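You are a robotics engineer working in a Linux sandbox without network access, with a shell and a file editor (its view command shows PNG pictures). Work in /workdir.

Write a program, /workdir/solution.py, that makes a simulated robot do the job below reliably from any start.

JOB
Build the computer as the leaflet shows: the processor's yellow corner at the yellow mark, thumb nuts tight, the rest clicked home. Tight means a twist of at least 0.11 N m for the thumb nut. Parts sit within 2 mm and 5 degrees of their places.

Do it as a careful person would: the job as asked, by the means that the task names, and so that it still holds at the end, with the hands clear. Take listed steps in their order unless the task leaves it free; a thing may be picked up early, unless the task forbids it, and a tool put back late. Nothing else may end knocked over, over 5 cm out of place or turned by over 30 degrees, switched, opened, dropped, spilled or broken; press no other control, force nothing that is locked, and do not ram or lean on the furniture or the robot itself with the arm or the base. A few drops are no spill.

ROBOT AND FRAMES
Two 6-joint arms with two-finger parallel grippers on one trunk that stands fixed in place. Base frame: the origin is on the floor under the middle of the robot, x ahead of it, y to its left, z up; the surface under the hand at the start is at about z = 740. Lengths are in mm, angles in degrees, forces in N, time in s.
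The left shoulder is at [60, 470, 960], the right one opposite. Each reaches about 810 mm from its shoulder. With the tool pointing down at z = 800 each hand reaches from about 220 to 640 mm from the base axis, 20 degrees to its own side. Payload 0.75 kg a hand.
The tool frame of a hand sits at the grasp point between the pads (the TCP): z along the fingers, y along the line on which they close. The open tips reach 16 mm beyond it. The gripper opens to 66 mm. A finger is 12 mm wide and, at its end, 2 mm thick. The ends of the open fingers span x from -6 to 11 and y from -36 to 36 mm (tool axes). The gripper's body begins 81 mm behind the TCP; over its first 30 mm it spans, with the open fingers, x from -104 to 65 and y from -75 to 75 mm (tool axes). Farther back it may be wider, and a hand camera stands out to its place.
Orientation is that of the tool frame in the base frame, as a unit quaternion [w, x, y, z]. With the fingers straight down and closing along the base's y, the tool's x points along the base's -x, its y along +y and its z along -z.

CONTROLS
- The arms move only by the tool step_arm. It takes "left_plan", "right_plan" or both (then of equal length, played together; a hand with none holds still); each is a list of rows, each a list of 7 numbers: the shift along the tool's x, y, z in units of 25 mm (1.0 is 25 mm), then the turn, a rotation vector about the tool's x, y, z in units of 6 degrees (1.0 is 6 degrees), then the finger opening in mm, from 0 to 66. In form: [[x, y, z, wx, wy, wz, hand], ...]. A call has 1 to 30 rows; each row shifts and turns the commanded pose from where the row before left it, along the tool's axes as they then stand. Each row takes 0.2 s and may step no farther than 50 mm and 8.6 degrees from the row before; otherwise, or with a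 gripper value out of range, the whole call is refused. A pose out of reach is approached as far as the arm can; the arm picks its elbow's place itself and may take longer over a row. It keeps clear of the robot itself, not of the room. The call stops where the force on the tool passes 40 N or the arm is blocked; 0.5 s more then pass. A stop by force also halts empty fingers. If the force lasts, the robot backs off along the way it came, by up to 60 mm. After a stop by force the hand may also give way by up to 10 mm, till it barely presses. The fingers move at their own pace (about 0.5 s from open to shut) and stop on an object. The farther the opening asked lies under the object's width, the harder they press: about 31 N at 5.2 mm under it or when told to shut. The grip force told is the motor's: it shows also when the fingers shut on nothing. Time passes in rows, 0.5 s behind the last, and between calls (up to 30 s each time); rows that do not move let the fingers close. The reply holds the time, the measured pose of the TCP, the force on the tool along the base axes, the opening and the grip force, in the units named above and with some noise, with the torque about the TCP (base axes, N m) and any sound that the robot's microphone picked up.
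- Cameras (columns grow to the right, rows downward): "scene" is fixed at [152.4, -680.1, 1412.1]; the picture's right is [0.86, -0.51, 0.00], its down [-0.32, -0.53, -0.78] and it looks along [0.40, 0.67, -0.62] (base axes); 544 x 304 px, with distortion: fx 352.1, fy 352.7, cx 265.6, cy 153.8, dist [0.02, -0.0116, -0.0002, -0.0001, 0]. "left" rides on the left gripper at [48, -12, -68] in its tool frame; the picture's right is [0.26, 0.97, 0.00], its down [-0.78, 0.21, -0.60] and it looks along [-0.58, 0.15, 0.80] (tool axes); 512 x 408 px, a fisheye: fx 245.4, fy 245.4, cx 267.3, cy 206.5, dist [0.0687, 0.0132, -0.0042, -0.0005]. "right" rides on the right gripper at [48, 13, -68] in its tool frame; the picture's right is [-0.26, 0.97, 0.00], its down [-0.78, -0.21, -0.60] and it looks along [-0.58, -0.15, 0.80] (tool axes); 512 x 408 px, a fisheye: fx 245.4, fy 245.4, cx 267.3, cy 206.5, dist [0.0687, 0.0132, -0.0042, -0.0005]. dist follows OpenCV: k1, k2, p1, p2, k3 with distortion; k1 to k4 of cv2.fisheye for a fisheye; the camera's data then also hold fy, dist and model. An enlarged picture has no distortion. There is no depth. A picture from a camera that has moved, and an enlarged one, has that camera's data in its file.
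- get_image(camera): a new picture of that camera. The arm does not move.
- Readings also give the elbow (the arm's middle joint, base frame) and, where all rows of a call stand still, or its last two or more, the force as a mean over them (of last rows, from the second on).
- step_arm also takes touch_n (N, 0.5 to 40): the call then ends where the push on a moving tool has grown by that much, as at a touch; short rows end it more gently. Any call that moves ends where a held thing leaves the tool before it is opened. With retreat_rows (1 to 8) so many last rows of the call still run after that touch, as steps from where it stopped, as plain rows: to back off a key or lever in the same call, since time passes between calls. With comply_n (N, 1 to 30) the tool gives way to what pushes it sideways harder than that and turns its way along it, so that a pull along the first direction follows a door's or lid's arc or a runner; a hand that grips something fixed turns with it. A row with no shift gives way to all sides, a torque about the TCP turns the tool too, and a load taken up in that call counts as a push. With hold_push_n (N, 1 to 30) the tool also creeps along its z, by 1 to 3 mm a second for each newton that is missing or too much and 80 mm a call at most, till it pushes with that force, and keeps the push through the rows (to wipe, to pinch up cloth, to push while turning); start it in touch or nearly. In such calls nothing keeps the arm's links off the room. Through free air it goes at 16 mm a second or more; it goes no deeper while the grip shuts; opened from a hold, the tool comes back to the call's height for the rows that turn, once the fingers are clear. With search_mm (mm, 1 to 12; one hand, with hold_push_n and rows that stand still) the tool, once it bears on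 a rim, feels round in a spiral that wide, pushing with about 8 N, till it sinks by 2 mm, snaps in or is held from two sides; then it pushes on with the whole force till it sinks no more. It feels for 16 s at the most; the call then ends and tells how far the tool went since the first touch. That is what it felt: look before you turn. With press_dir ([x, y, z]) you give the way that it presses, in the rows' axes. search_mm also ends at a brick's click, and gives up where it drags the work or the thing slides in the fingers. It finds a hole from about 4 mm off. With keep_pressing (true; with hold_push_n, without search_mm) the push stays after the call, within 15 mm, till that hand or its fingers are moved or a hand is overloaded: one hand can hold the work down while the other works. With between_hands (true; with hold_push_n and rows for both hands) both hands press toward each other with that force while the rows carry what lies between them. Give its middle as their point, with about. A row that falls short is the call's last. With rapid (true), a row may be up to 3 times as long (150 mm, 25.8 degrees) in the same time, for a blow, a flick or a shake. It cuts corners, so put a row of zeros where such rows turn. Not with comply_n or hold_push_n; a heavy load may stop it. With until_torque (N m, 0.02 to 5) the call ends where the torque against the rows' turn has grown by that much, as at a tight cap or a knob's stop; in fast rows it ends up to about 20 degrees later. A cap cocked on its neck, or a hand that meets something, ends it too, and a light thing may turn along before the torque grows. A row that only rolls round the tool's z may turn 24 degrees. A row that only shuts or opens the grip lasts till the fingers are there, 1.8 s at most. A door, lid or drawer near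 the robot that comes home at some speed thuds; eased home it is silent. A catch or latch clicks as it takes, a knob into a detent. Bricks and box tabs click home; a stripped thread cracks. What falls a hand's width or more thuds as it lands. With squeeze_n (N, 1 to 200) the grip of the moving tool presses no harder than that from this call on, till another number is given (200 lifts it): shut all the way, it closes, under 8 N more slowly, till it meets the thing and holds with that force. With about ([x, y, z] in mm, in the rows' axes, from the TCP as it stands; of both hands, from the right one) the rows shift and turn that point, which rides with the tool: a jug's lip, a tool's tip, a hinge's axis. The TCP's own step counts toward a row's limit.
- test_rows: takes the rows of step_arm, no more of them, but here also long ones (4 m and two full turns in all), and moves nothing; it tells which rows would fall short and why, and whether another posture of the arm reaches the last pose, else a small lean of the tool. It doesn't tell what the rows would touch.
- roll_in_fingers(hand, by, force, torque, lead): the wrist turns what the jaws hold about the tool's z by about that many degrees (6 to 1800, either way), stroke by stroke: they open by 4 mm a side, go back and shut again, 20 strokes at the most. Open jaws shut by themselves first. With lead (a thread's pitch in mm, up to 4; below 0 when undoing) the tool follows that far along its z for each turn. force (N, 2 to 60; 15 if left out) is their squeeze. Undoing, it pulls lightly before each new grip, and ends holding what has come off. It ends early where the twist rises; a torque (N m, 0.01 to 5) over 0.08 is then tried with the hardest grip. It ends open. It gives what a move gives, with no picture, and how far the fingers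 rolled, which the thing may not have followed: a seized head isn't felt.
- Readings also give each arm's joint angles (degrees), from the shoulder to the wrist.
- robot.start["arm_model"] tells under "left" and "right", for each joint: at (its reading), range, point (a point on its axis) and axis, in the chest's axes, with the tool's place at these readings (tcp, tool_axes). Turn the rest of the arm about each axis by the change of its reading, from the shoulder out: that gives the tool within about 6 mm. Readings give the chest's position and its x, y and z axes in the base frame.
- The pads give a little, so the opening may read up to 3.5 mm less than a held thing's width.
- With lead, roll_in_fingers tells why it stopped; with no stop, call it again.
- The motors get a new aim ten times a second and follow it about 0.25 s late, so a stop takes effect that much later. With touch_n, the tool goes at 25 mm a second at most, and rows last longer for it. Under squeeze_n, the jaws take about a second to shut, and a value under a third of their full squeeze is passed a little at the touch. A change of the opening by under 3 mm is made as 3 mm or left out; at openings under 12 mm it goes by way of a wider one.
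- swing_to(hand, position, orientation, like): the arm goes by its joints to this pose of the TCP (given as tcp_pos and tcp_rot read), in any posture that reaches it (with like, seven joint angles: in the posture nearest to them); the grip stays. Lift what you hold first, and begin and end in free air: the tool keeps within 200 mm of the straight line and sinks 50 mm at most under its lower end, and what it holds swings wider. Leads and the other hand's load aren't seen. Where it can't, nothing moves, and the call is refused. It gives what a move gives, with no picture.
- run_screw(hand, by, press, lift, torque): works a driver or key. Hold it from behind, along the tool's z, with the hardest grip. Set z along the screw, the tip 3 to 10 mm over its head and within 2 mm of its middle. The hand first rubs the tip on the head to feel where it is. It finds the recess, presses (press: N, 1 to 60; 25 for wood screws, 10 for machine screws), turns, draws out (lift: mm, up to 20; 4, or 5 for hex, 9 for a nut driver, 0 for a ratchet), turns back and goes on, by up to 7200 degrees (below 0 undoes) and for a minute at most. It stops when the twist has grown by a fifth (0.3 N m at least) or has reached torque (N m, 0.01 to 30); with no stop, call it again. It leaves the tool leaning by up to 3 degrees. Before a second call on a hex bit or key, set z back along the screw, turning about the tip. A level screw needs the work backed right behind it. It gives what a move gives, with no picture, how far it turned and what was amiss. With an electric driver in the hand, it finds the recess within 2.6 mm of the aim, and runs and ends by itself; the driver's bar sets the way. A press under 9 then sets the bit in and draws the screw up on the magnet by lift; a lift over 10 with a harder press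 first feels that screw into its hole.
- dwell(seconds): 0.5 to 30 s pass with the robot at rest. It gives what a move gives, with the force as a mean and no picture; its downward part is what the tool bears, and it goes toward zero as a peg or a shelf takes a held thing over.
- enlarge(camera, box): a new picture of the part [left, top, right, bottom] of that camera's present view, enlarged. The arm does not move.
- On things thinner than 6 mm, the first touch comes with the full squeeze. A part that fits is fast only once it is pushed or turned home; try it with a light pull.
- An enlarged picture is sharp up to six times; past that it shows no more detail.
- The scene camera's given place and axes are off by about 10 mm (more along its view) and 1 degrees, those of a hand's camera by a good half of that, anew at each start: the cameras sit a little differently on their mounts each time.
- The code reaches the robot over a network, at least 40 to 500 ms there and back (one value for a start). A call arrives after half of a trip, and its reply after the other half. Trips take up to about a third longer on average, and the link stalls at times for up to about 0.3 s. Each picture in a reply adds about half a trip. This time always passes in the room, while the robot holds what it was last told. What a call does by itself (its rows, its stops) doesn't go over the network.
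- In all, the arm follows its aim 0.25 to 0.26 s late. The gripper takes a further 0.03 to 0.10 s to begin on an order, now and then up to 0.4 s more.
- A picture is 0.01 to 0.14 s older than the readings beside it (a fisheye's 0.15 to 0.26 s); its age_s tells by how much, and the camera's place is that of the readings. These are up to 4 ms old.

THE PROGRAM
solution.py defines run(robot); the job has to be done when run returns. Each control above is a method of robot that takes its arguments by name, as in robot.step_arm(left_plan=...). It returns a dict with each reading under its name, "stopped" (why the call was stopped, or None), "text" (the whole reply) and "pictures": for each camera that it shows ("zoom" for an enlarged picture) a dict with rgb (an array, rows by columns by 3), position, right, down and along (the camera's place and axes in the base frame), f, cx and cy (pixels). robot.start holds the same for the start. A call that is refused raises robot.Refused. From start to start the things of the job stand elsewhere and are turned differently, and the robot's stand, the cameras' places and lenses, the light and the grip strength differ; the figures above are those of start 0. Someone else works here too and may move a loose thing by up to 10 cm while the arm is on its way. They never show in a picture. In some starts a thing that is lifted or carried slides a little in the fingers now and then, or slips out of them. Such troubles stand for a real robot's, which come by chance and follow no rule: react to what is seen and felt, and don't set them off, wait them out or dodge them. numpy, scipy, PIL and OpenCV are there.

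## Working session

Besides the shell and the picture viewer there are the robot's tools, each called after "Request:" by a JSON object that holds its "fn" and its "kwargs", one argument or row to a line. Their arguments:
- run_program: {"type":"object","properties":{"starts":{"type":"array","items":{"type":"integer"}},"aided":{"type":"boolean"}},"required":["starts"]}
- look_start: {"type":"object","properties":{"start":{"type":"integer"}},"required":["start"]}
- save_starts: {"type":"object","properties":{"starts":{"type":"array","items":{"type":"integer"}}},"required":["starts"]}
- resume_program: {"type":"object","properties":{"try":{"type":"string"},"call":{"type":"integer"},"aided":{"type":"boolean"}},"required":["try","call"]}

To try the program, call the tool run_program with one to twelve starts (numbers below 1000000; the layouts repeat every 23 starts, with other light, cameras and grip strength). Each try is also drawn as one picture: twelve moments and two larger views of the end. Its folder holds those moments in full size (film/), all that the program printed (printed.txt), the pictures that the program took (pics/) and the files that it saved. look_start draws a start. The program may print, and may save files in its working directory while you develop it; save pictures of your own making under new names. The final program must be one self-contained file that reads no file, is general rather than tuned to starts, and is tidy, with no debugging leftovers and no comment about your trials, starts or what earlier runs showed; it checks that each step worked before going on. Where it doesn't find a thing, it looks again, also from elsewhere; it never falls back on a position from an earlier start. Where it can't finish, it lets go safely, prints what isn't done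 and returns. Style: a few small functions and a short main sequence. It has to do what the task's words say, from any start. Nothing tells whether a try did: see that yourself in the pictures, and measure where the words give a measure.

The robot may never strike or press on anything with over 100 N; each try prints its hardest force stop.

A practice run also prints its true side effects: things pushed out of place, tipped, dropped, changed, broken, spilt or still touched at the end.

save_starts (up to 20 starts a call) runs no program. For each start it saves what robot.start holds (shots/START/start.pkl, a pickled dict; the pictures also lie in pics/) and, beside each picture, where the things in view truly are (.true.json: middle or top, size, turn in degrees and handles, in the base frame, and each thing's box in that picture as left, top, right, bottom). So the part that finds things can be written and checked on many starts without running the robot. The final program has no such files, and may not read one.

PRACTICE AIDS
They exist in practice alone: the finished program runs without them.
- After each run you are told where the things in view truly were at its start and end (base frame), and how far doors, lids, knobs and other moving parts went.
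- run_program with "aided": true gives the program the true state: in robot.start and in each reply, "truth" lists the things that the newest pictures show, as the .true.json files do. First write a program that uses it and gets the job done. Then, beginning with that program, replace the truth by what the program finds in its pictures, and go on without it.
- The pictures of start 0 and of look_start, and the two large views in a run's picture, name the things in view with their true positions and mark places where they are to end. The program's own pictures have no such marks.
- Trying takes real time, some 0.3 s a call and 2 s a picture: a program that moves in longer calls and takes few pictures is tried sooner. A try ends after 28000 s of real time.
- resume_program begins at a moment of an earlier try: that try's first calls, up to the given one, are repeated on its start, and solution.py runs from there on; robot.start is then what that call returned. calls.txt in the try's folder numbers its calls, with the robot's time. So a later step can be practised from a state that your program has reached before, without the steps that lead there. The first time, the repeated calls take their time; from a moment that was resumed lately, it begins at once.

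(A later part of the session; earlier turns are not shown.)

```bash
cd /workdir; cat > tab.py <<'E'
import json,glob,pickle,sys
for s in map(int,sys.argv[1:]):
    things={}
    for f in glob.glob(f'shots/{s}/pics/*.true.json'):
        for t in json.load(open(f))['things']:
            things[(t['name'],tuple(t['centre']))]=t
    d=pickle.load(open(f'shots/{s}/start.pkl','rb'))
    print('==',s,d['left_tcp_pos'],d['right_tcp_pos'],d['chest position'],d['pictures']['scene']['position'])
    for k in sorted(things):
        t=things[k]; print('  ',t['name'],t['centre'],t['size'],t['yaw'],t['tilt'],t['foot_top_z'],{a:b for a,b in t.items() if a not in('name','centre','size','yaw','tilt','foot_top_z','box')} or '')
E
python3 tab.py 0 1 2 3 4 5 6 7 8 9 23
```

```text
== 0 [339.7, 96.8, 985.9] [385.3, -260.2, 1021.0] [0.2, -0.0, 960.1] [ 152.4 -680.1 1412.1]
   cooler fan [380.0, -110.0, 755.0] [50.0, 50.0, 15.0] -90.0 0 [748.0, 763.0] 
   copper cooler [385.0, 310.0, 766.0] [120.0, 55.0, 37.0] -90.0 0 [748.0, 785.0] 
   graphics card [480.0, -338.0, 787.0] [163.0, 18.0, 75.0] -90.0 0 [750.0, 825.0] 
   green motherboard [550.0, 270.0, 775.0] [200.0, 200.0, 30.0] -90.0 0 [760.0, 790.0] 
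   green power button [360.0, -310.0, 761.0] [24.0, 24.0, 26.0] -90.0 0 [748.0, 774.0] 
   memory stick [590.0, -260.0, 768.0] [7.0, 133.0, 36.0] -90.0 0 [750.0, 786.0] 
   memory stick [590.0, -215.0, 768.0] [7.0, 133.0, 36.0] -90.0 0 [750.0, 786.0] 
   processor [385.0, 190.0, 760.0] [38.0, 38.0, 4.0] -90.0 0 [758.0, 762.0] 
   purple heat sink [365.0, -205.0, 755.0] [72.0, 22.0, 14.0] -90.0 0 [748.0, 762.0] 
   sound card [444.0, -227.0, 756.0] [108.0, 18.0, 61.0] -173.0 90 [745.0, 766.0] 
   teal drive [610.0, -380.0, 798.0] [7.0, 70.0, 100.0] -90.0 0 [748.0, 848.0] 
   teal drive [610.0, -320.0, 798.0] [7.0, 70.0, 100.0] -90.0 0 [748.0, 848.0] 
   thumb nut [309.0, -42.0, 751.0] [18.0, 18.0, 43.0] -121.0 97 [740.0, 763.0] 
   thumb nut [380.0, 11.0, 769.0] [18.0, 18.0, 43.0] -90.0 0 [748.0, 791.0] 
   thumb nut [380.0, 115.0, 769.0] [18.0, 18.0, 43.0] -90.0 0 [748.0, 791.0] 
   thumb nut [405.0, 44.0, 756.0] [18.0, 18.0, 43.0] -73.0 84 [745.0, 767.0] 
== 1 [339.1, 99.6, 1020.1] [369.2, -249.1, 1080.6] [0.1, -0.0, 960.2] [ 177.8  677.5 1360.5]
   cooler fan [380.0, -110.0, 755.0] [50.0, 50.0, 15.0] -90.0 0 [748.0, 763.0] 
   copper cooler [385.0, 310.0, 766.0] [120.0, 55.0, 37.0] -90.0 0 [748.0, 785.0] 
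   graphics card [480.0, -338.0, 787.0] [163.0, 18.0, 75.0] -90.0 0 [750.0, 825.0] 
   green motherboard [550.0, 270.0, 775.0] [200.0, 200.0, 30.0] -90.0 0 [760.0, 790.0] 
   green power button [360.0, -310.0, 761.0] [24.0, 24.0, 26.0] -90.0 0 [748.0, 774.0] 
   memory stick [590.0, -260.0, 768.0] [7.0, 133.0, 36.0] -90.0 0 [750.0, 786.0] 
   memory stick [590.0, -215.0, 768.0] [7.0, 133.0, 36.0] -90.0 0 [750.0, 786.0] 
   processor [385.0, 190.0, 760.0] [38.0, 38.0, 4.0] -90.0 0 [758.0, 762.0] 
   purple heat sink [365.0, -205.0, 755.0] [72.0, 22.0, 14.0] -90.0 0 [748.0, 762.0] 
   sound card [415.0, -341.0, 780.0] [108.0, 18.0, 61.0] -90.0 0 [750.0, 811.0] 
   teal drive [610.0, -380.0, 798.0] [7.0, 70.0, 100.0] -90.0 0 [748.0, 848.0] 
   teal drive [610.0, -320.0, 798.0] [7.0, 70.0, 100.0] -90.0 0 [748.0, 848.0] 
   thumb nut [316.0, -3.0, 753.0] [18.0, 18.0, 43.0] -134.0 100 [740.0, 765.0] 
   thumb nut [380.0, -41.0, 769.0] [18.0, 18.0, 43.0] -90.0 0 [748.0, 791.0] 
   thumb nut [380.0, 115.0, 769.0] [18.0, 18.0, 43.0] -90.0 0 [748.0, 791.0] 
   thumb nut [407.0, 62.0, 756.0] [18.0, 18.0, 43.0] -94.0 84 [745.0, 767.0] 
== 2 [345.4, 74.6, 1001.0] [282.8, -754.7, 984.4] [0.2, -0.1, 960.0] [ 275.3 -905.4 1638.9]
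   cooler fan [430.0, -110.0, 755.0] [50.0, 50.0, 15.0] -90.0 0 [748.0, 763.0] 
   copper cooler [435.0, 310.0, 766.0] [120.0, 55.0, 37.0] -90.0 0 [748.0, 785.0] 
   graphics card [530.0, -338.0, 787.0] [163.0, 18.0, 75.0] -90.0 0 [750.0, 825.0] 
   green motherboard [600.0, 270.0, 775.0] [200.0, 200.0, 30.0] -90.0 0 [760.0, 790.0] 
   green power button [410.0, -310.0, 761.0] [24.0, 24.0, 26.0] -90.0 0 [748.0, 774.0] 
   memory stick [640.0, -260.0, 768.0] [7.0, 133.0, 36.0] -90.0 0 [750.0, 786.0] 
   memory stick [640.0, -215.0, 768.0] [7.0, 133.0, 36.0] -90.0 0 [750.0, 786.0] 
   processor [435.0, 190.0, 760.0] [38.0, 38.0, 4.0] -90.0 0 [758.0, 762.0] 
   purple heat sink [385.0, -400.0, 755.0] [72.0, 22.0, 14.0] -117.0 0 [748.0, 762.0] 
   sound card [465.0, -341.0, 780.0] [108.0, 18.0, 61.0] -90.0 0 [750.0, 811.0] 
   teal drive [660.0, -380.0, 798.0] [7.0, 70.0, 100.0] -90.0 0 [748.0, 848.0] 
   teal drive [660.0, -320.0, 798.0] [7.0, 70.0, 100.0] -90.0 0 [748.0, 848.0] 
   thumb nut [361.0, 140.0, 752.0] [18.0, 18.0, 43.0] 160.0 98 [737.0, 766.0] 
   thumb nut [362.0, -21.0, 752.0] [18.0, 18.0, 43.0] 158.0 99 [740.0, 765.0] 
   thumb nut [383.0, 51.0, 756.0] [18.0, 18.0, 43.0] 145.0 84 [743.0, 769.0] 
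   thumb nut [385.0, -82.0, 756.0] [18.0, 18.0, 43.0] 16.0 84 [743.0, 769.0] 
== 3 [282.3, 61.9, 1078.8] [342.4, -239.5, 1053.7] [-0.1, -0.1, 960.0] [ 292.4  722.3 1375.5]
   cooler fan [380.0, -110.0, 755.0] [50.0, 50.0, 15.0] -90.0 0 [748.0, 763.0] 
   copper cooler [385.0, 310.0, 766.0] [120.0, 55.0, 37.0] -90.0 0 [748.0, 785.0] 
   graphics card [480.0, -337.0, 787.0] [163.0, 18.0, 75.0] -90.0 0 [750.0, 825.0] 
   green motherboard [550.0, 270.0, 775.0] [200.0, 200.0, 30.0] -90.0 0 [760.0, 790.0] 
   green power button [360.0, -310.0, 761.0] [24.0, 24.0, 26.0] -90.0 0 [748.0, 774.0] 
   memory stick [590.0, -260.0, 768.0] [7.0, 133.0, 36.0] -90.0 0 [750.0, 786.0] 
   memory stick [590.0, -215.0, 768.0] [7.0, 133.0, 36.0] -90.0 0 [750.0, 786.0] 
   processor [385.0, 190.0, 760.0] [38.0, 38.0, 4.0] -90.0 0 [758.0, 762.0] 
   purple heat sink [365.0, -205.0, 755.0] [72.0, 22.0, 14.0] -90.0 0 [748.0, 762.0] 
   sound card [415.0, -341.0, 780.0] [108.0, 18.0, 61.0] -90.0 0 [750.0, 811.0] 
   teal drive [610.0, -380.0, 798.0] [7.0, 70.0, 100.0] -90.0 0 [748.0, 848.0] 
   teal drive [610.0, -320.0, 798.0] [7.0, 70.0, 100.0] -90.0 0 [748.0, 848.0] 
   thumb nut [298.0, 126.0, 748.0] [18.0, 18.0, 43.0] 175.0 84 [735.0, 761.0] 
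   thumb nut [301.0, -6.0, 748.0] [18.0, 18.0, 43.0] 174.0 84 [735.0, 761.0] 
   thumb nut [317.0, -83.0, 753.0] [18.0, 18.0, 43.0] -160.0 101 [740.0, 766.0] 
   thumb nut [326.0, 43.0, 756.0] [18.0, 18.0, 43.0] -133.0 84 [743.0, 769.0] 
== 4 [340.5, 91.4, 1000.9] [389.5, -258.9, 1063.0] [-0.1, -0.0, 960.0] [ 224.2 -729.5 1411.6]
   cooler fan [380.0, -110.0, 755.0] [50.0, 50.0, 15.0] -90.0 0 [748.0, 763.0] 
   copper cooler [352.0, 339.0, 766.0] [120.0, 55.0, 37.0] -176.0 0 [748.0, 785.0] 
   graphics card [480.0, -337.0, 787.0] [163.0, 18.0, 75.0] -90.0 0 [750.0, 825.0] 
   green motherboard [550.0, 270.0, 775.0] [200.0, 200.0, 30.0] -90.0 0 [760.0, 790.0] 
   green power button [360.0, -310.0, 761.0] [24.0, 24.0, 26.0] -90.0 0 [748.0, 774.0] 
   memory stick [590.0, -260.0, 768.0] [7.0, 133.0, 36.0] -90.0 0 [750.0, 786.0] 
   memory stick [590.0, -215.0, 768.0] [7.0, 133.0, 36.0] -90.0 0 [750.0, 786.0] 
   processor [385.0, 190.0, 760.0] [38.0, 38.0, 4.0] -90.0 0 [758.0, 762.0] 
   purple heat sink [307.0, 76.0, 752.0] [72.0, 22.0, 14.0] 81.0 32 [740.0, 764.0] 
   sound card [415.0, -341.0, 780.0] [108.0, 18.0, 61.0] -90.0 0 [750.0, 811.0] 
   teal drive [610.0, -380.0, 798.0] [7.0, 70.0, 100.0] -90.0 0 [748.0, 848.0] 
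   teal drive [610.0, -320.0, 798.0] [7.0, 70.0, 100.0] -90.0 0 [748.0, 848.0] 
   thumb nut [380.0, -41.0, 769.0] [18.0, 18.0, 43.0] -90.0 0 [748.0, 791.0] 
   thumb nut [380.0, 11.0, 769.0] [18.0, 18.0, 43.0] -90.0 0 [748.0, 791.0] 
   thumb nut [380.0, 115.0, 769.0] [18.0, 18.0, 43.0] -90.0 0 [748.0, 791.0] 
   thumb nut [386.0, 42.0, 756.0] [18.0, 18.0, 43.0] 179.0 84 [745.0, 767.0] 
== 5 [280.2, 70.8, 1045.0] [423.9, -354.3, 1043.3] [0.0, 0.0, 960.0] [  92.1 -561.7 1599.1]
   cooler fan [380.0, -160.0, 755.0] [50.0, 50.0, 15.0] -90.0 0 [748.0, 763.0] 
   copper cooler [385.0, 260.0, 766.0] [120.0, 55.0, 37.0] -90.0 0 [748.0, 785.0] 
   graphics card [480.0, -388.0, 787.0] [163.0, 18.0, 75.0] -90.0 0 [750.0, 825.0] 
   green motherboard [550.0, 220.0, 775.0] [200.0, 200.0, 30.0] -90.0 0 [760.0, 790.0] 
   green power button [444.0, -287.0, 761.0] [24.0, 24.0, 26.0] -3.0 0 [748.0, 774.0] 
   memory stick [590.0, -310.0, 768.0] [7.0, 133.0, 36.0] -90.0 0 [750.0, 786.0] 
   memory stick [590.0, -265.0, 768.0] [7.0, 133.0, 36.0] -90.0 0 [750.0, 786.0] 
   processor [385.0, 140.0, 760.0] [38.0, 38.0, 4.0] -90.0 0 [758.0, 762.0] 
   purple heat sink [335.0, -440.0, 755.0] [72.0, 22.0, 14.0] -43.0 0 [748.0, 762.0] 
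   sound card [415.0, -391.0, 780.0] [108.0, 18.0, 61.0] -90.0 0 [750.0, 811.0] 
   teal drive [610.0, -430.0, 798.0] [7.0, 70.0, 100.0] -90.0 0 [748.0, 848.0] 
   teal drive [610.0, -370.0, 798.0] [7.0, 70.0, 100.0] -90.0 0 [748.0, 848.0] 
   thumb nut [316.0, 96.0, 753.0] [18.0, 18.0, 43.0] 177.0 100 [740.0, 766.0] 
   thumb nut [380.0, -91.0, 769.0] [18.0, 18.0, 43.0] -90.0 0 [748.0, 791.0] 
   thumb nut [380.0, -39.0, 769.0] [18.0, 18.0, 43.0] -90.0 0 [748.0, 791.0] 
   thumb nut [380.0, 13.0, 769.0] [18.0, 18.0, 43.0] -90.0 0 [748.0, 791.0] 
== 6 [282.5, 63.9, 1079.7] [369.4, -192.9, 988.5] [-0.0, 0.1, 960.1] [  81.2  843.7 1715.6]
   cooler fan [380.0, -110.0, 755.0] [50.0, 50.0, 15.0] -90.0 0 [748.0, 763.0] 
   copper cooler [385.0, 310.0, 766.0] [120.0, 55.0, 37.0] -90.0 0 [748.0, 785.0] 
   graphics card [480.0, -338.0, 787.0] [163.0, 18.0, 75.0] -90.0 0 [750.0, 825.0] 
   green motherboard [550.0, 270.0, 775.0] [200.0, 200.0, 30.0] -90.0 0 [760.0, 790.0] 
   green power button [360.0, -310.0, 761.0] [24.0, 24.0, 26.0] -90.0 0 [748.0, 774.0] 
   memory stick [590.0, -260.0, 768.0] [7.0, 133.0, 36.0] -90.0 0 [750.0, 786.0] 
   memory stick [590.0, -215.0, 768.0] [7.0, 133.0, 36.0] -90.0 0 [750.0, 786.0] 
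   processor [385.0, 190.0, 760.0] [38.0, 38.0, 4.0] -90.0 0 [758.0, 762.0] 
   purple heat sink [365.0, -205.0, 755.0] [72.0, 22.0, 14.0] -90.0 0 [748.0, 762.0] 
   sound card [415.0, -341.0, 780.0] [108.0, 18.0, 61.0] -90.0 0 [750.0, 811.0] 
   teal drive [610.0, -380.0, 798.0] [7.0, 70.0, 100.0] -90.0 0 [748.0, 848.0] 
   teal drive [610.0, -320.0, 798.0] [7.0, 70.0, 100.0] -90.0 0 [748.0, 848.0] 
   thumb nut [318.0, -50.0, 753.0] [18.0, 18.0, 43.0] -169.0 101 [740.0, 766.0] 
   thumb nut [380.0, 11.0, 769.0] [18.0, 18.0, 43.0] -90.0 0 [748.0, 791.0] 
   thumb nut [380.0, 63.0, 769.0] [18.0, 18.0, 43.0] -90.0 0 [748.0, 791.0] 
   thumb nut [380.0, 115.0, 769.0] [18.0, 18.0, 43.0] -90.0 0 [748.0, 791.0] 
== 7 [348.5, 52.2, 1011.3] [373.4, -347.3, 1006.6] [-0.0, -0.1, 960.0] [ -107.3 -1372.5  1732. ]
   cooler fan [430.0, -160.0, 755.0] [50.0, 50.0, 15.0] -90.0 0 [748.0, 763.0] 
   copper cooler [435.0, 260.0, 766.0] [120.0, 55.0, 37.0] -90.0 0 [748.0, 785.0] 
   graphics card [530.0, -388.0, 787.0] [163.0, 18.0, 75.0] -90.0 0 [750.0, 825.0] 
   green motherboard [600.0, 220.0, 775.0] [200.0, 200.0, 30.0] -90.0 0 [760.0, 790.0] 
   green power button [410.0, -360.0, 761.0] [24.0, 24.0, 26.0] -90.0 0 [748.0, 774.0] 
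   memory stick [640.0, -310.0, 768.0] [7.0, 133.0, 36.0] -90.0 0 [750.0, 786.0] 
   memory stick [640.0, -265.0, 768.0] [7.0, 133.0, 36.0] -90.0 0 [750.0, 786.0] 
   processor [435.0, 140.0, 760.0] [38.0, 38.0, 4.0] -90.0 0 [758.0, 762.0] 
   purple heat sink [415.0, -255.0, 755.0] [72.0, 22.0, 14.0] -90.0 0 [748.0, 762.0] 
   sound card [465.0, -391.0, 780.0] [108.0, 18.0, 61.0] -90.0 0 [750.0, 811.0] 
   teal drive [660.0, -430.0, 798.0] [7.0, 70.0, 100.0] -90.0 0 [748.0, 848.0] 
   teal drive [660.0, -370.0, 798.0] [7.0, 70.0, 100.0] -90.0 0 [748.0, 848.0] 
   thumb nut [340.0, 75.0, 748.0] [18.0, 18.0, 43.0] -114.0 84 [737.0, 759.0] 
   thumb nut [347.0, -19.0, 748.0] [18.0, 18.0, 43.0] -172.0 84 [735.0, 761.0] 
   thumb nut [354.0, -112.0, 748.0] [18.0, 18.0, 43.0] 145.0 84 [735.0, 761.0] 
   thumb nut [399.0, 12.0, 756.0] [18.0, 18.0, 43.0] 172.0 84 [743.0, 769.0] 
== 8 [275.4, 88.5, 1048.9] [303.3, -182.0, 1074.2] [-0.1, -0.1, 959.9] [ 430.5 -683.6 1433. ]
   cooler fan [380.0, -60.0, 755.0] [50.0, 50.0, 15.0] -90.0 0 [748.0, 763.0] 
   copper cooler [385.0, 360.0, 766.0] [120.0, 55.0, 37.0] -90.0 0 [748.0, 785.0] 
   graphics card [480.0, -288.0, 787.0] [163.0, 18.0, 75.0] -90.0 0 [750.0, 825.0] 
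   green motherboard [550.0, 320.0, 775.0] [200.0, 200.0, 30.0] -90.0 0 [760.0, 790.0] 
   green power button [360.0, -260.0, 761.0] [24.0, 24.0, 26.0] -90.0 0 [748.0, 774.0] 
   memory stick [590.0, -210.0, 768.0] [7.0, 133.0, 36.0] -90.0 0 [750.0, 786.0] 
   memory stick [590.0, -165.0, 768.0] [7.0, 133.0, 36.0] -90.0 0 [750.0, 786.0] 
   processor [385.0, 240.0, 760.0] [38.0, 38.0, 4.0] -90.0 0 [758.0, 762.0] 
   purple heat sink [313.0, -120.0, 752.0] [72.0, 22.0, 14.0] -90.0 33 [740.0, 764.0] 
   sound card [415.0, -291.0, 780.0] [108.0, 18.0, 61.0] -90.0 0 [750.0, 811.0] 
   teal drive [610.0, -330.0, 798.0] [7.0, 70.0, 100.0] -90.0 0 [748.0, 848.0] 
   teal drive [610.0, -270.0, 798.0] [7.0, 70.0, 100.0] -90.0 0 [748.0, 848.0] 
   thumb nut [302.0, 49.0, 748.0] [18.0, 18.0, 43.0] 172.0 84 [735.0, 761.0] 
   thumb nut [315.0, 224.0, 753.0] [18.0, 18.0, 43.0] -169.0 100 [740.0, 765.0] 
   thumb nut [318.0, -31.0, 753.0] [18.0, 18.0, 43.0] -174.0 102 [740.0, 767.0] 
   thumb nut [356.0, 88.0, 756.0] [18.0, 18.0, 43.0] -92.0 84 [745.0, 767.0] 
== 9 [338.5, 103.1, 992.0] [338.5, -246.2, 1083.3] [-0.0, 0.2, 960.0] [ 189.6 -645.1 1491.8]
   cooler fan [430.0, -110.0, 755.0] [50.0, 50.0, 15.0] -90.0 0 [748.0, 763.0] 
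   copper cooler [435.0, 310.0, 766.0] [120.0, 55.0, 37.0] -90.0 0 [748.0, 785.0] 
   graphics card [530.0, -337.0, 787.0] [163.0, 18.0, 75.0] -90.0 0 [750.0, 825.0] 
   green motherboard [600.0, 270.0, 775.0] [200.0, 200.0, 30.0] -90.0 0 [760.0, 790.0] 
   green power button [410.0, -310.0, 761.0] [24.0, 24.0, 26.0] -90.0 0 [748.0, 774.0] 
   memory stick [640.0, -260.0, 768.0] [7.0, 133.0, 36.0] -90.0 0 [750.0, 786.0] 
   memory stick [640.0, -215.0, 768.0] [7.0, 133.0, 36.0] -90.0 0 [750.0, 786.0] 
   processor [435.0, 190.0, 760.0] [38.0, 38.0, 4.0] -90.0 0 [758.0, 762.0] 
   purple heat sink [415.0, -205.0, 755.0] [72.0, 22.0, 14.0] -90.0 0 [748.0, 762.0] 
   sound card [465.0, -341.0, 780.0] [108.0, 18.0, 61.0] -90.0 0 [750.0, 811.0] 
   teal drive [660.0, -380.0, 798.0] [7.0, 70.0, 100.0] -90.0 0 [748.0, 848.0] 
   teal drive [660.0, -320.0, 798.0] [7.0, 70.0, 100.0] -90.0 0 [748.0, 848.0] 
   thumb nut [354.0, 19.0, 752.0] [18.0, 18.0, 43.0] -169.0 98 [740.0, 763.0] 
   thumb nut [358.0, 85.0, 752.0] [18.0, 18.0, 43.0] 179.0 98 [740.0, 764.0] 
   thumb nut [362.0, 136.0, 752.0] [18.0, 18.0, 43.0] 162.0 99 [740.0, 765.0] 
   thumb nut [364.0, -127.0, 751.0] [18.0, 18.0, 43.0] -113.0 97 [740.0, 763.0] 
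== 23 [330.6, 126.7, 1048.0] [337.4, -247.9, 1084.4] [0.0, 0.0, 960.2] [  62.9 -948.8 1618.9]
   cooler fan [380.0, -110.0, 755.0] [50.0, 50.0, 15.0] -90.0 0 [748.0, 763.0] 
   copper cooler [385.0, 310.0, 766.0] [120.0, 55.0, 37.0] -90.0 0 [748.0, 785.0] 
   graphics card [480.0, -337.0, 787.0] [163.0, 18.0, 75.0] -90.0 0 [750.0, 825.0] 
   green motherboard [550.0, 270.0, 775.0] [200.0, 200.0, 30.0] -90.0 0 [760.0, 790.0] 
   green power button [360.0, -310.0, 761.0] [24.0, 24.0, 26.0] -90.0 0 [748.0, 774.0] 
   memory stick [590.0, -260.0, 768.0] [7.0, 133.0, 36.0] -90.0 0 [750.0, 786.0] 
   memory stick [590.0, -215.0, 768.0] [7.0, 133.0, 36.0] -90.0 0 [750.0, 786.0] 
   processor [385.0, 190.0, 760.0] [38.0, 38.0, 4.0] -90.0 0 [758.0, 762.0] 
   purple heat sink [365.0, -205.0, 755.0] [72.0, 22.0, 14.0] -90.0 0 [748.0, 762.0] 
   sound card [445.0, -227.0, 756.0] [108.0, 18.0, 61.0] -173.0 90 [745.0, 766.0] 
   teal drive [610.0, -380.0, 798.0] [7.0, 70.0, 100.0] -90.0 0 [748.0, 848.0] 
   teal drive [610.0, -320.0, 798.0] [7.0, 70.0, 100.0] -90.0 0 [748.0, 848.0] 
   thumb nut [309.0, -42.0, 751.0] [18.0, 18.0, 43.0] -121.0 97 [740.0, 763.0] 
   thumb nut [380.0, 11.0, 769.0] [18.0, 18.0, 43.0] -90.0 0 [748.0, 791.0] 
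   thumb nut [380.0, 115.0, 769.0] [18.0, 18.0, 43.0] -90.0 0 [748.0, 791.0] 
   thumb nut [405.0, 44.0, 756.0] [18.0, 18.0, 43.0] -73.0 84 [745.0, 767.0] 
```

```bash
cd /workdir; python3 tab.py 10 11 12 13 14 15 16 17 18 19 20 21 22 | sed 's/\.0//g'
```

```text
== 10 [271.4, 100.4, 1059.1] [358.5, -214.4, 1047.1] [0.1, 0, 960.2] [ 440.  -776.9 1435.3]
   cooler fan [380, -110, 755] [50, 50, 15] -90 0 [748, 763] 
   copper cooler [385, 310, 766] [120, 55, 37] -90 0 [748, 785] 
   graphics card [480, -338, 787] [163, 18, 75] -90 0 [750, 825] 
   green motherboard [550, 270, 775] [200, 200, 30] -90 0 [760, 790] 
   green power button [428, -241, 761] [24, 24, 26] -86 0 [748, 774] 
   memory stick [590, -260, 768] [7, 133, 36] -90 0 [750, 786] 
   memory stick [590, -215, 768] [7, 133, 36] -90 0 [750, 786] 
   processor [385, 190, 760] [38, 38, 4] -90 0 [758, 762] 
   purple heat sink [349, -421, 755] [72, 22, 14] 174 0 [748, 762] 
   sound card [415, -341, 780] [108, 18, 61] -90 0 [750, 811] 
   teal drive [610, -380, 798] [7, 70, 100] -90 0 [748, 848] 
   teal drive [610, -320, 798] [7, 70, 100] -90 0 [748, 848] 
   thumb nut [317, -58, 753] [18, 18, 43] -153 100 [737, 768] 
   thumb nut [380, 11, 769] [18, 18, 43] -90 0 [748, 791] 
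   thumb nut [380, 63, 769] [18, 18, 43] -90 0 [748, 791] 
   thumb nut [380, 115, 769] [18, 18, 43] -90 0 [748, 791] 
== 11 [340.3, 93.4, 1005.6] [354.2, -221.3, 1049.1] [-0.1, -0.1, 960.1] [  195.1 -1466.2  1721.9]
   cooler fan [380, -110, 755] [50, 50, 15] -90 0 [748, 763] 
   copper cooler [385, 310, 766] [120, 55, 37] -90 0 [748, 785] 
   graphics card [480, -337, 787] [163, 18, 75] -90 0 [750, 825] 
   green motherboard [550, 270, 775] [200, 200, 30] -90 0 [760, 790] 
   green power button [360, -310, 761] [24, 24, 26] -90 0 [748, 774] 
   memory stick [590, -260, 768] [7, 133, 36] -90 0 [750, 786] 
   memory stick [590, -215, 768] [7, 133, 36] -90 0 [750, 786] 
   processor [385, 190, 760] [38, 38, 4] -90 0 [758, 762] 
   purple heat sink [365, -205, 755] [72, 22, 14] -90 0 [748, 762] 
   sound card [415, -341, 780] [108, 18, 61] -90 0 [750, 811] 
   teal drive [610, -380, 798] [7, 70, 100] -90 0 [748, 848] 
   teal drive [610, -320, 798] [7, 70, 100] -90 0 [748, 848] 
   thumb nut [294, -58, 748] [18, 18, 43] -34 83 [734, 762] 
   thumb nut [301, 77, 748] [18, 18, 43] -166 84 [735, 761] 
   thumb nut [306, 33, 748] [18, 18, 43] 157 84 [735, 761] 
   thumb nut [380, 115, 769] [18, 18, 43] -90 0 [748, 791] 
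== 12 [348.1, 55.6, 957.2] [336.2, -248.9, 1058.7] [0.1, 0.2, 960] [ 446.9  712.  1435.7]
   cooler fan [380, -110, 755] [50, 50, 15] -90 0 [748, 763] 
   copper cooler [385, 310, 766] [120, 55, 37] -90 0 [748, 785] 
   graphics card [480, -337, 787] [163, 18, 75] -90 0 [750, 825] 
   green motherboard [550, 270, 775] [200, 200, 30] -90 0 [760, 790] 
   green power button [360, -310, 761] [24, 24, 26] -90 0 [748, 774] 
   memory stick [590, -260, 768] [7, 133, 36] -90 0 [750, 786] 
   memory stick [590, -215, 768] [7, 133, 36] -90 0 [750, 786] 
   processor [385, 190, 760] [38, 38, 4] -90 0 [758, 762] 
   purple heat sink [365, -205, 755] [72, 22, 14] -90 0 [748, 762] 
   sound card [415, -341, 780] [108, 18, 61] -90 0 [750, 811] 
   teal drive [610, -380, 798] [7, 70, 100] -90 0 [748, 848] 
   teal drive [610, -320, 798] [7, 70, 100] -90 0 [748, 848] 
   thumb nut [299, 166, 748] [18, 18, 43] 158 84 [735, 761] 
   thumb nut [302, -85, 751] [18, 18, 43] 161 97 [740, 763] 
   thumb nut [380, 11, 769] [18, 18, 43] -90 0 [748, 791] 
   thumb nut [380, 63, 769] [18, 18, 43] -90 0 [748, 791] 
== 13 [280.8, 69.1, 1081.4] [345, -236.3, 1064.7] [-0, 0, 959.9] [ 501.6  685.8 1438.3]
   cooler fan [380, -110, 755] [50, 50, 15] -90 0 [748, 763] 
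   copper cooler [385, 310, 766] [120, 55, 37] -90 0 [748, 785] 
   graphics card [480, -337, 787] [163, 18, 75] -90 0 [750, 825] 
   green motherboard [550, 270, 775] [200, 200, 30] -90 0 [760, 790] 
   green power button [360, -310, 761] [24, 24, 26] -90 0 [748, 774] 
   memory stick [590, -260, 768] [7, 133, 36] -90 0 [750, 786] 
   memory stick [590, -215, 768] [7, 133, 36] -90 0 [750, 786] 
   processor [385, 190, 760] [38, 38, 4] -90 0 [758, 762] 
   purple heat sink [321, -383, 755] [72, 22, 14] -51 0 [748, 762] 
   sound card [415, -341, 780] [108, 18, 61] -90 0 [750, 811] 
   teal drive [610, -380, 798] [7, 70, 100] -90 0 [748, 848] 
   teal drive [610, -320, 798] [7, 70, 100] -90 0 [748, 848] 
   thumb nut [304, -25, 748] [18, 18, 43] -156 84 [735, 761] 
   thumb nut [336, 35, 756] [18, 18, 43] -167 83 [744, 767] 
   thumb nut [380, 115, 769] [18, 18, 43] -90 0 [748, 791] 
   thumb nut [409, 57, 756] [18, 18, 43] 33 84 [745, 767] 
== 14 [347, 62.6, 957.6] [363, -205.6, 1016.1] [0, 0, 959.9] [-244.   525.  1845.3]
   cooler fan [380, -110, 755] [50, 50, 15] -90 0 [748, 763] 
   copper cooler [360, 367, 766] [120, 55, 37] 175 0 [748, 785] 
   graphics card [480, -337, 787] [163, 18, 75] -90 0 [750, 825] 
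   green motherboard [550, 270, 775] [200, 200, 30] -90 0 [760, 790] 
   green power button [360, -310, 761] [24, 24, 26] -90 0 [748, 774] 
   memory stick [590, -260, 768] [7, 133, 36] -90 0 [750, 786] 
   memory stick [590, -215, 768] [7, 133, 36] -90 0 [750, 786] 
   processor [385, 190, 760] [38, 38, 4] -90 0 [758, 762] 
   purple heat sink [311, -243, 751] [72, 22, 14] 89 28 [740, 763] 
   sound card [415, -341, 780] [108, 18, 61] -90 0 [750, 811] 
   teal drive [610, -380, 798] [7, 70, 100] -90 0 [748, 848] 
   teal drive [610, -320, 798] [7, 70, 100] -90 0 [748, 848] 
   thumb nut [306, 43, 748] [18, 18, 43] -176 84 [733, 763] 
   thumb nut [309, 158, 752] [18, 18, 43] 179 98 [740, 764] 
   thumb nut [380, -41, 769] [18, 18, 43] -90 0 [748, 791] 
   thumb nut [380, 63, 769] [18, 18, 43] -90 0 [748, 791] 
== 15 [350.4, 46.1, 1017.7] [372.8, -244.4, 1054.8] [-0.1, 0.2, 960] [  73.1 -681.1 1884.1]
   cooler fan [380, -110, 755] [50, 50, 15] -90 0 [748, 763] 
   copper cooler [385, 310, 766] [120, 55, 37] -90 0 [748, 785] 
   graphics card [480, -338, 787] [163, 18, 75] -90 0 [750, 825] 
   green motherboard [550, 270, 775] [200, 200, 30] -90 0 [760, 790] 
   green power button [360, -310, 761] [24, 24, 26] -90 0 [748, 774] 
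   memory stick [590, -260, 768] [7, 133, 36] -90 0 [750, 786] 
   memory stick [590, -215, 768] [7, 133, 36] -90 0 [750, 786] 
   processor [385, 190, 760] [38, 38, 4] -90 0 [758, 762] 
   purple heat sink [365, -205, 755] [72, 22, 14] -90 0 [748, 762] 
   sound card [415, -341, 780] [108, 18, 61] -90 0 [750, 811] 
   teal drive [610, -380, 798] [7, 70, 100] -90 0 [748, 848] 
   teal drive [610, -320, 798] [7, 70, 100] -90 0 [748, 848] 
   thumb nut [313, -144, 752] [18, 18, 43] 161 99 [740, 765] 
   thumb nut [355, 62, 756] [18, 18, 43] 53 84 [745, 767] 
   thumb nut [380, 11, 769] [18, 18, 43] -90 0 [748, 791] 
   thumb nut [380, 115, 769] [18, 18, 43] -90 0 [748, 791] 
== 16 [349.9, 45, 1008.4] [431.2, -370.1, 1053] [0, 0.1, 960] [ 270.7 -815.8 1380. ]
   cooler fan [380, -160, 755] [50, 50, 15] -90 0 [748, 763] 
   copper cooler [385, 260, 766] [120, 55, 37] -90 0 [748, 785] 
   graphics card [480, -388, 787] [163, 18, 75] -90 0 [750, 825] 
   green motherboard [550, 220, 775] [200, 200, 30] -90 0 [760, 790] 
   green power button [360, -360, 761] [24, 24, 26] -90 0 [748, 774] 
   memory stick [590, -310, 768] [7, 133, 36] -90 0 [750, 786] 
   memory stick [590, -265, 768] [7, 133, 36] -90 0 [750, 786] 
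   processor [385, 140, 760] [38, 38, 4] -90 0 [758, 762] 
   purple heat sink [331, -448, 755] [72, 22, 14] -27 0 [748, 762] 
   sound card [415, -391, 780] [108, 18, 61] -90 0 [750, 811] 
   teal drive [610, -430, 798] [7, 70, 100] -90 0 [748, 848] 
   teal drive [610, -370, 798] [7, 70, 100] -90 0 [748, 848] 
   thumb nut [309, -77, 752] [18, 18, 43] -176 98 [740, 764] 
   thumb nut [311, 72, 753] [18, 18, 43] -173 69 [737, 770] 
   thumb nut [330, 10, 756] [18, 18, 43] -130 82 [744, 768] 
   thumb nut [380, -39, 769] [18, 18, 43] -90 0 [748, 791] 
== 17 [351.2, -18.1, 956.2] [325.4, -262.9, 1089.4] [0, 0, 960] [  25.8 -744.6 1405.3]
   cooler fan [357, -498, 755] [50, 50, 15] 98 0 [748, 763] 
   copper cooler [385, 210, 766] [120, 55, 37] -90 0 [748, 785] 
   graphics card [480, -438, 787] [163, 18, 75] -90 0 [750, 825] 
   green motherboard [550, 170, 775] [200, 200, 30] -90 0 [760, 790] 
   green power button [360, -410, 761] [24, 24, 26] -90 0 [748, 774] 
   memory stick [590, -360, 768] [7, 133, 36] -90 0 [750, 786] 
   memory stick [590, -315, 768] [7, 133, 36] -90 0 [750, 786] 
   processor [385, 90, 760] [38, 38, 4] -90 0 [758, 762] 
   purple heat sink [365, -305, 755] [72, 22, 14] -90 0 [748, 762] 
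   sound card [415, -441, 780] [108, 18, 61] -90 0 [750, 811] 
   teal drive [610, -480, 798] [7, 70, 100] -90 0 [748, 848] 
   teal drive [610, -420, 798] [7, 70, 100] -90 0 [748, 848] 
   thumb nut [293, -19, 747] [18, 18, 43] 93 79 [731, 763] 
   thumb nut [302, -119, 751] [18, 18, 43] 156 97 [740, 763] 
   thumb nut [308, 24, 748] [18, 18, 43] -145 84 [735, 761] 
   thumb nut [380, -89, 769] [18, 18, 43] -90 0 [748, 791] 
== 18 [333.2, 117.5, 1023.4] [364.9, -202.8, 998.9] [-0, 0.1, 960.1] [ 381.9  628.7 1558.3]
   cooler fan [380, -60, 755] [50, 50, 15] -90 0 [748, 763] 
   copper cooler [385, 360, 766] [120, 55, 37] -90 0 [748, 785] 
   graphics card [480, -287, 787] [163, 18, 75] -90 0 [750, 825] 
   green motherboard [550, 320, 775] [200, 200, 30] -90 0 [760, 790] 
   green power button [360, -260, 761] [24, 24, 26] -90 0 [748, 774] 
   memory stick [590, -210, 768] [7, 133, 36] -90 0 [750, 786] 
   memory stick [590, -165, 768] [7, 133, 36] -90 0 [750, 786] 
   processor [385, 240, 760] [38, 38, 4] -90 0 [758, 762] 
   purple heat sink [365, -155, 755] [72, 22, 14] -90 0 [748, 762] 
   sound card [415, -291, 780] [108, 18, 61] -90 0 [750, 811] 
   teal drive [610, -330, 798] [7, 70, 100] -90 0 [748, 848] 
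   teal drive [610, -270, 798] [7, 70, 100] -90 0 [748, 848] 
   thumb nut [309, 64, 751] [18, 18, 43] -127 96 [740, 763] 
   thumb nut [310, 5, 752] [18, 18, 43] 152 97 [737, 766] 
   thumb nut [316, 205, 752] [18, 18, 43] 123 100 [740, 765] 
   thumb nut [350, 115, 756] [18, 18, 43] 109 84 [743, 769] 
== 19 [333, 117.6, 981.2] [346.5, -234.5, 1076.4] [0, -0, 959.9] [  -40.4 -1256.9  1848.7]
   cooler fan [430, -110, 755] [50, 50, 15] -90 0 [748, 763] 
   copper cooler [435, 310, 766] [120, 55, 37] -90 0 [748, 785] 
   graphics card [530, -337, 787] [163, 18, 75] -90 0 [750, 825] 
   green motherboard [600, 270, 775] [200, 200, 30] -90 0 [760, 790] 
   green power button [424, -239, 761] [24, 24, 26] 159 0 [748, 774] 
   memory stick [640, -260, 768] [7, 133, 36] -90 0 [750, 786] 
   memory stick [640, -215, 768] [7, 133, 36] -90 0 [750, 786] 
   processor [435, 190, 760] [38, 38, 4] -90 0 [758, 762] 
   purple heat sink [395, -388, 755] [72, 22, 14] -115 0 [748, 762] 
   sound card [465, -341, 780] [108, 18, 61] -90 0 [750, 811] 
   teal drive [660, -380, 798] [7, 70, 100] -90 0 [748, 848] 
   teal drive [660, -320, 798] [7, 70, 100] -90 0 [748, 848] 
   thumb nut [343, -31, 748] [18, 18, 43] -145 84 [733, 763] 
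   thumb nut [430, 11, 769] [18, 18, 43] -90 0 [748, 791] 
   thumb nut [430, 63, 769] [18, 18, 43] -90 0 [748, 791] 
   thumb nut [430, 115, 769] [18, 18, 43] -90 0 [748, 791] 
== 20 [346.5, 64.4, 957.8] [397.2, -237.1, 999.8] [-0, -0, 959.9] [ 246.5  692.8 1438.7]
   cooler fan [380, -110, 755] [50, 50, 15] -90 0 [748, 763] 
   copper cooler [365, 362, 766] [120, 55, 37] 12 0 [748, 785] 
   graphics card [480, -337, 787] [163, 18, 75] -90 0 [750, 825] 
   green motherboard [550, 270, 775] [200, 200, 30] -90 0 [760, 790] 
   green power button [360, -310, 761] [24, 24, 26] -90 0 [748, 774] 
   memory stick [590, -260, 768] [7, 133, 36] -90 0 [750, 786] 
   memory stick [590, -215, 768] [7, 133, 36] -90 0 [750, 786] 
   processor [385, 190, 760] [38, 38, 4] -90 0 [758, 762] 
   purple heat sink [365, -205, 755] [72, 22, 14] -90 0 [748, 762] 
   sound card [415, -341, 780] [108, 18, 61] -90 0 [750, 811] 
   teal drive [610, -380, 798] [7, 70, 100] -90 0 [748, 848] 
   teal drive [610, -320, 798] [7, 70, 100] -90 0 [748, 848] 
   thumb nut [297, -120, 748] [18, 18, 43] 151 84 [735, 761] 
   thumb nut [311, -18, 752] [18, 18, 43] -146 98 [740, 764] 
   thumb nut [380, 115, 769] [18, 18, 43] -90 0 [748, 791] 
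   thumb nut [403, 77, 756] [18, 18, 43] 59 84 [741, 771] 
== 21 [351.8, 19.1, 956.9] [332, -302.1, 1080.3] [0, 0.1, 960] [ 205.7   76.5 1759.1]
   cooler fan [380, -160, 755] [50, 50, 15] -90 0 [748, 763] 
   copper cooler [385, 260, 766] [120, 55, 37] -90 0 [748, 785] 
   graphics card [480, -388, 787] [163, 18, 75] -90 0 [750, 825] 
   green motherboard [550, 220, 775] [200, 200, 30] -90 0 [760, 790] 
   green power button [360, -360, 761] [24, 24, 26] -90 0 [748, 774] 
   memory stick [590, -310, 768] [7, 133, 36] -90 0 [750, 786] 
   memory stick [590, -265, 768] [7, 133, 36] -90 0 [750, 786] 
   processor [385, 140, 760] [38, 38, 4] -90 0 [758, 762] 
   purple heat sink [326, -274, 755] [72, 22, 14] 176 0 [748, 762] 
   sound card [415, -391, 780] [108, 18, 61] -90 0 [750, 811] 
   teal drive [610, -430, 798] [7, 70, 100] -90 0 [748, 848] 
   teal drive [610, -370, 798] [7, 70, 100] -90 0 [748, 848] 
   thumb nut [305, -37, 748] [18, 18, 43] 152 84 [735, 761] 
   thumb nut [311, -135, 752] [18, 18, 43] -142 98 [740, 764] 
   thumb nut [380, 65, 769] [18, 18, 43] -90 0 [748, 791] 
   thumb nut [383, -12, 756] [18, 18, 43] -127 84 [745, 767] 
== 22 [374.3, 186, 1014.5] [337.4, -704, 1053.4] [0.1, -0.1, 959.9] [   1.8 -706.8 1671.3]
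   cooler fan [380, -10, 755] [50, 50, 15] -90 0 [748, 763] 
   copper cooler [385, 410, 766] [120, 55, 37] -90 0 [748, 785] 
   graphics card [480, -238, 787] [163, 18, 75] -90 0 [750, 825] 
   green motherboard [550, 370, 775] [200, 200, 30] -90 0 [760, 790] 
   green power button [388, -134, 761] [24, 24, 26] -154 0 [748, 774] 
   memory stick [590, -160, 768] [7, 133, 36] -90 0 [750, 786] 
   memory stick [590, -115, 768] [7, 133, 36] -90 0 [750, 786] 
   processor [385, 290, 760] [38, 38, 4] -90 0 [758, 762] 
   purple heat sink [300, -119, 747] [72, 22, 14] -93 0 [740, 754] 
   sound card [415, -241, 780] [108, 18, 61] -90 0 [750, 811] 
   teal drive [610, -280, 798] [7, 70, 100] -90 0 [748, 848] 
   teal drive [610, -220, 798] [7, 70, 100] -90 0 [748, 848] 
   thumb nut [301, 36, 751] [18, 18, 43] -179 98 [739, 763] 
   thumb nut [309, -38, 752] [18, 18, 43] -124 97 [740, 763] 
   thumb nut [354, 157, 756] [18, 18, 43] 167 84 [745, 767] 
   thumb nut [380, 215, 769] [18, 18, 43] -90 0 [748, 791] 
```

```bash
cd /workdir; mkdir -p v; python3 -c "
import cv2,numpy as np
for name,ss in (('a',range(0,8)),):
    ims=[cv2.imread(f'shots/{s}/pics/000_scene.png') for s in ss]
    rows=[np.hstack(ims[i:i+2]) for i in range(0,8,2)]
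    cv2.imwrite(f'v/scene_{name}.png',cv2.resize(np.vstack(rows),None,fx=1.4,fy=1.4,interpolation=cv2.INTER_CUBIC))
"
```

```text
(no output)
```

View /workdir/v/scene_a.png

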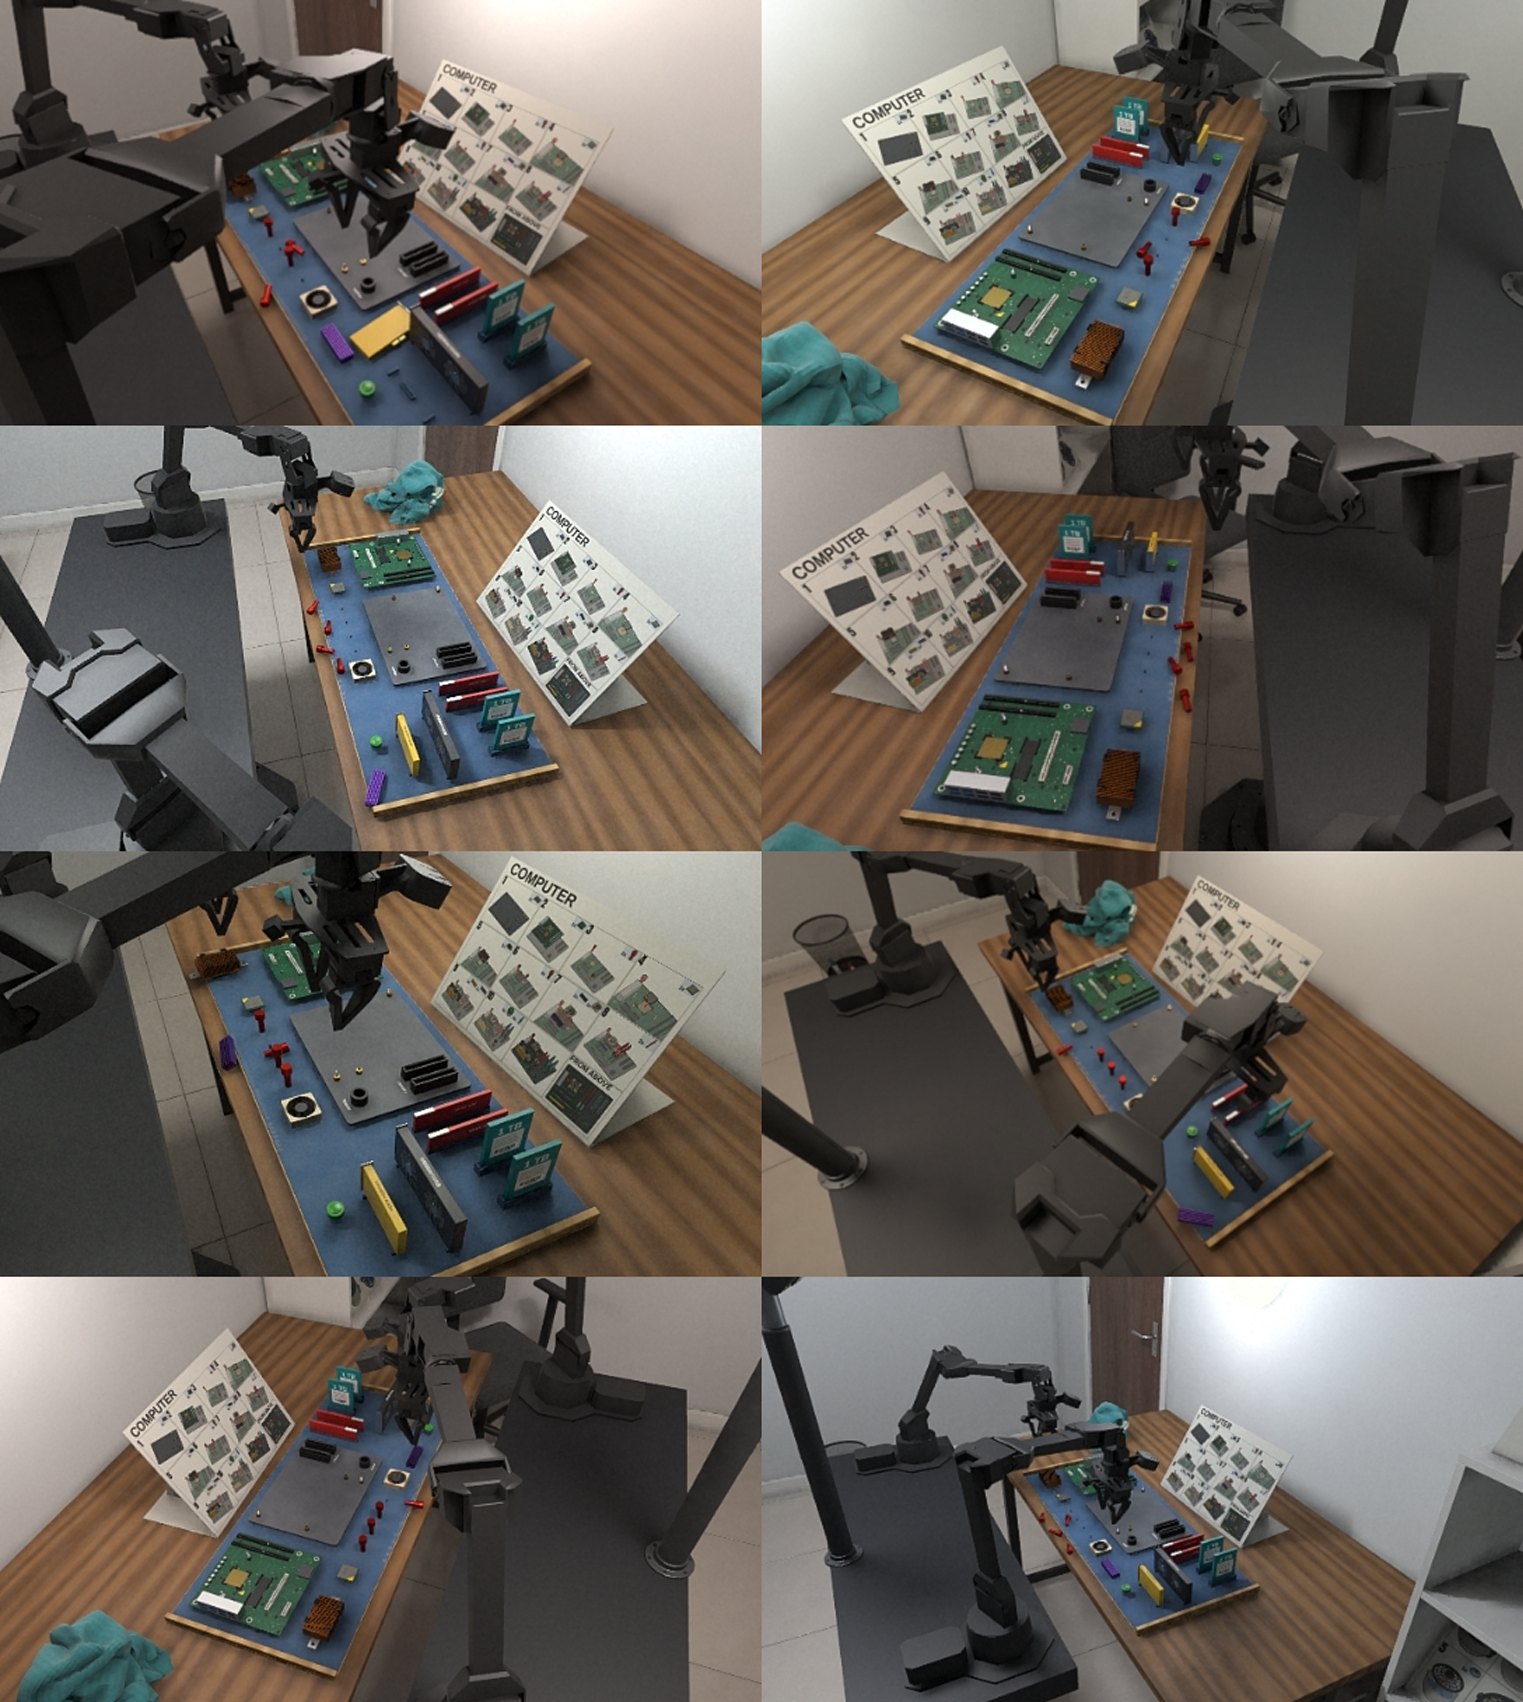

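```bash
cd /workdir; cat > solution.py <<'E'
import numpy as np, cv2
def run(robot):
    r=robot.enlarge(camera='scene',box=[300,0,530,210])
    print(r['text']); 
    for k,p in r['pictures'].items(): print(k,{a:(b.shape if a=='rgb' else b) for a,b in p.items()})
    for box in ([310,10,400,100],[380,30,470,120],[440,50,530,140],[300,70,390,160],[360,100,450,190],[400,120,490,210]):
        r=robot.enlarge(camera='scene',box=box)
    r=robot.enlarge(camera='left',box=[100,100,300,300])
    for k,p in r['pictures'].items(): print(k,{a:(b.shape if a=='rgb' else b) for a,b in p.items()})
    print(robot.start.keys())
    print(robot.start.get('truth'))
    print([m for m in dir(robot) if not m.startswith('_')])
E
```

```text
(no output)
```

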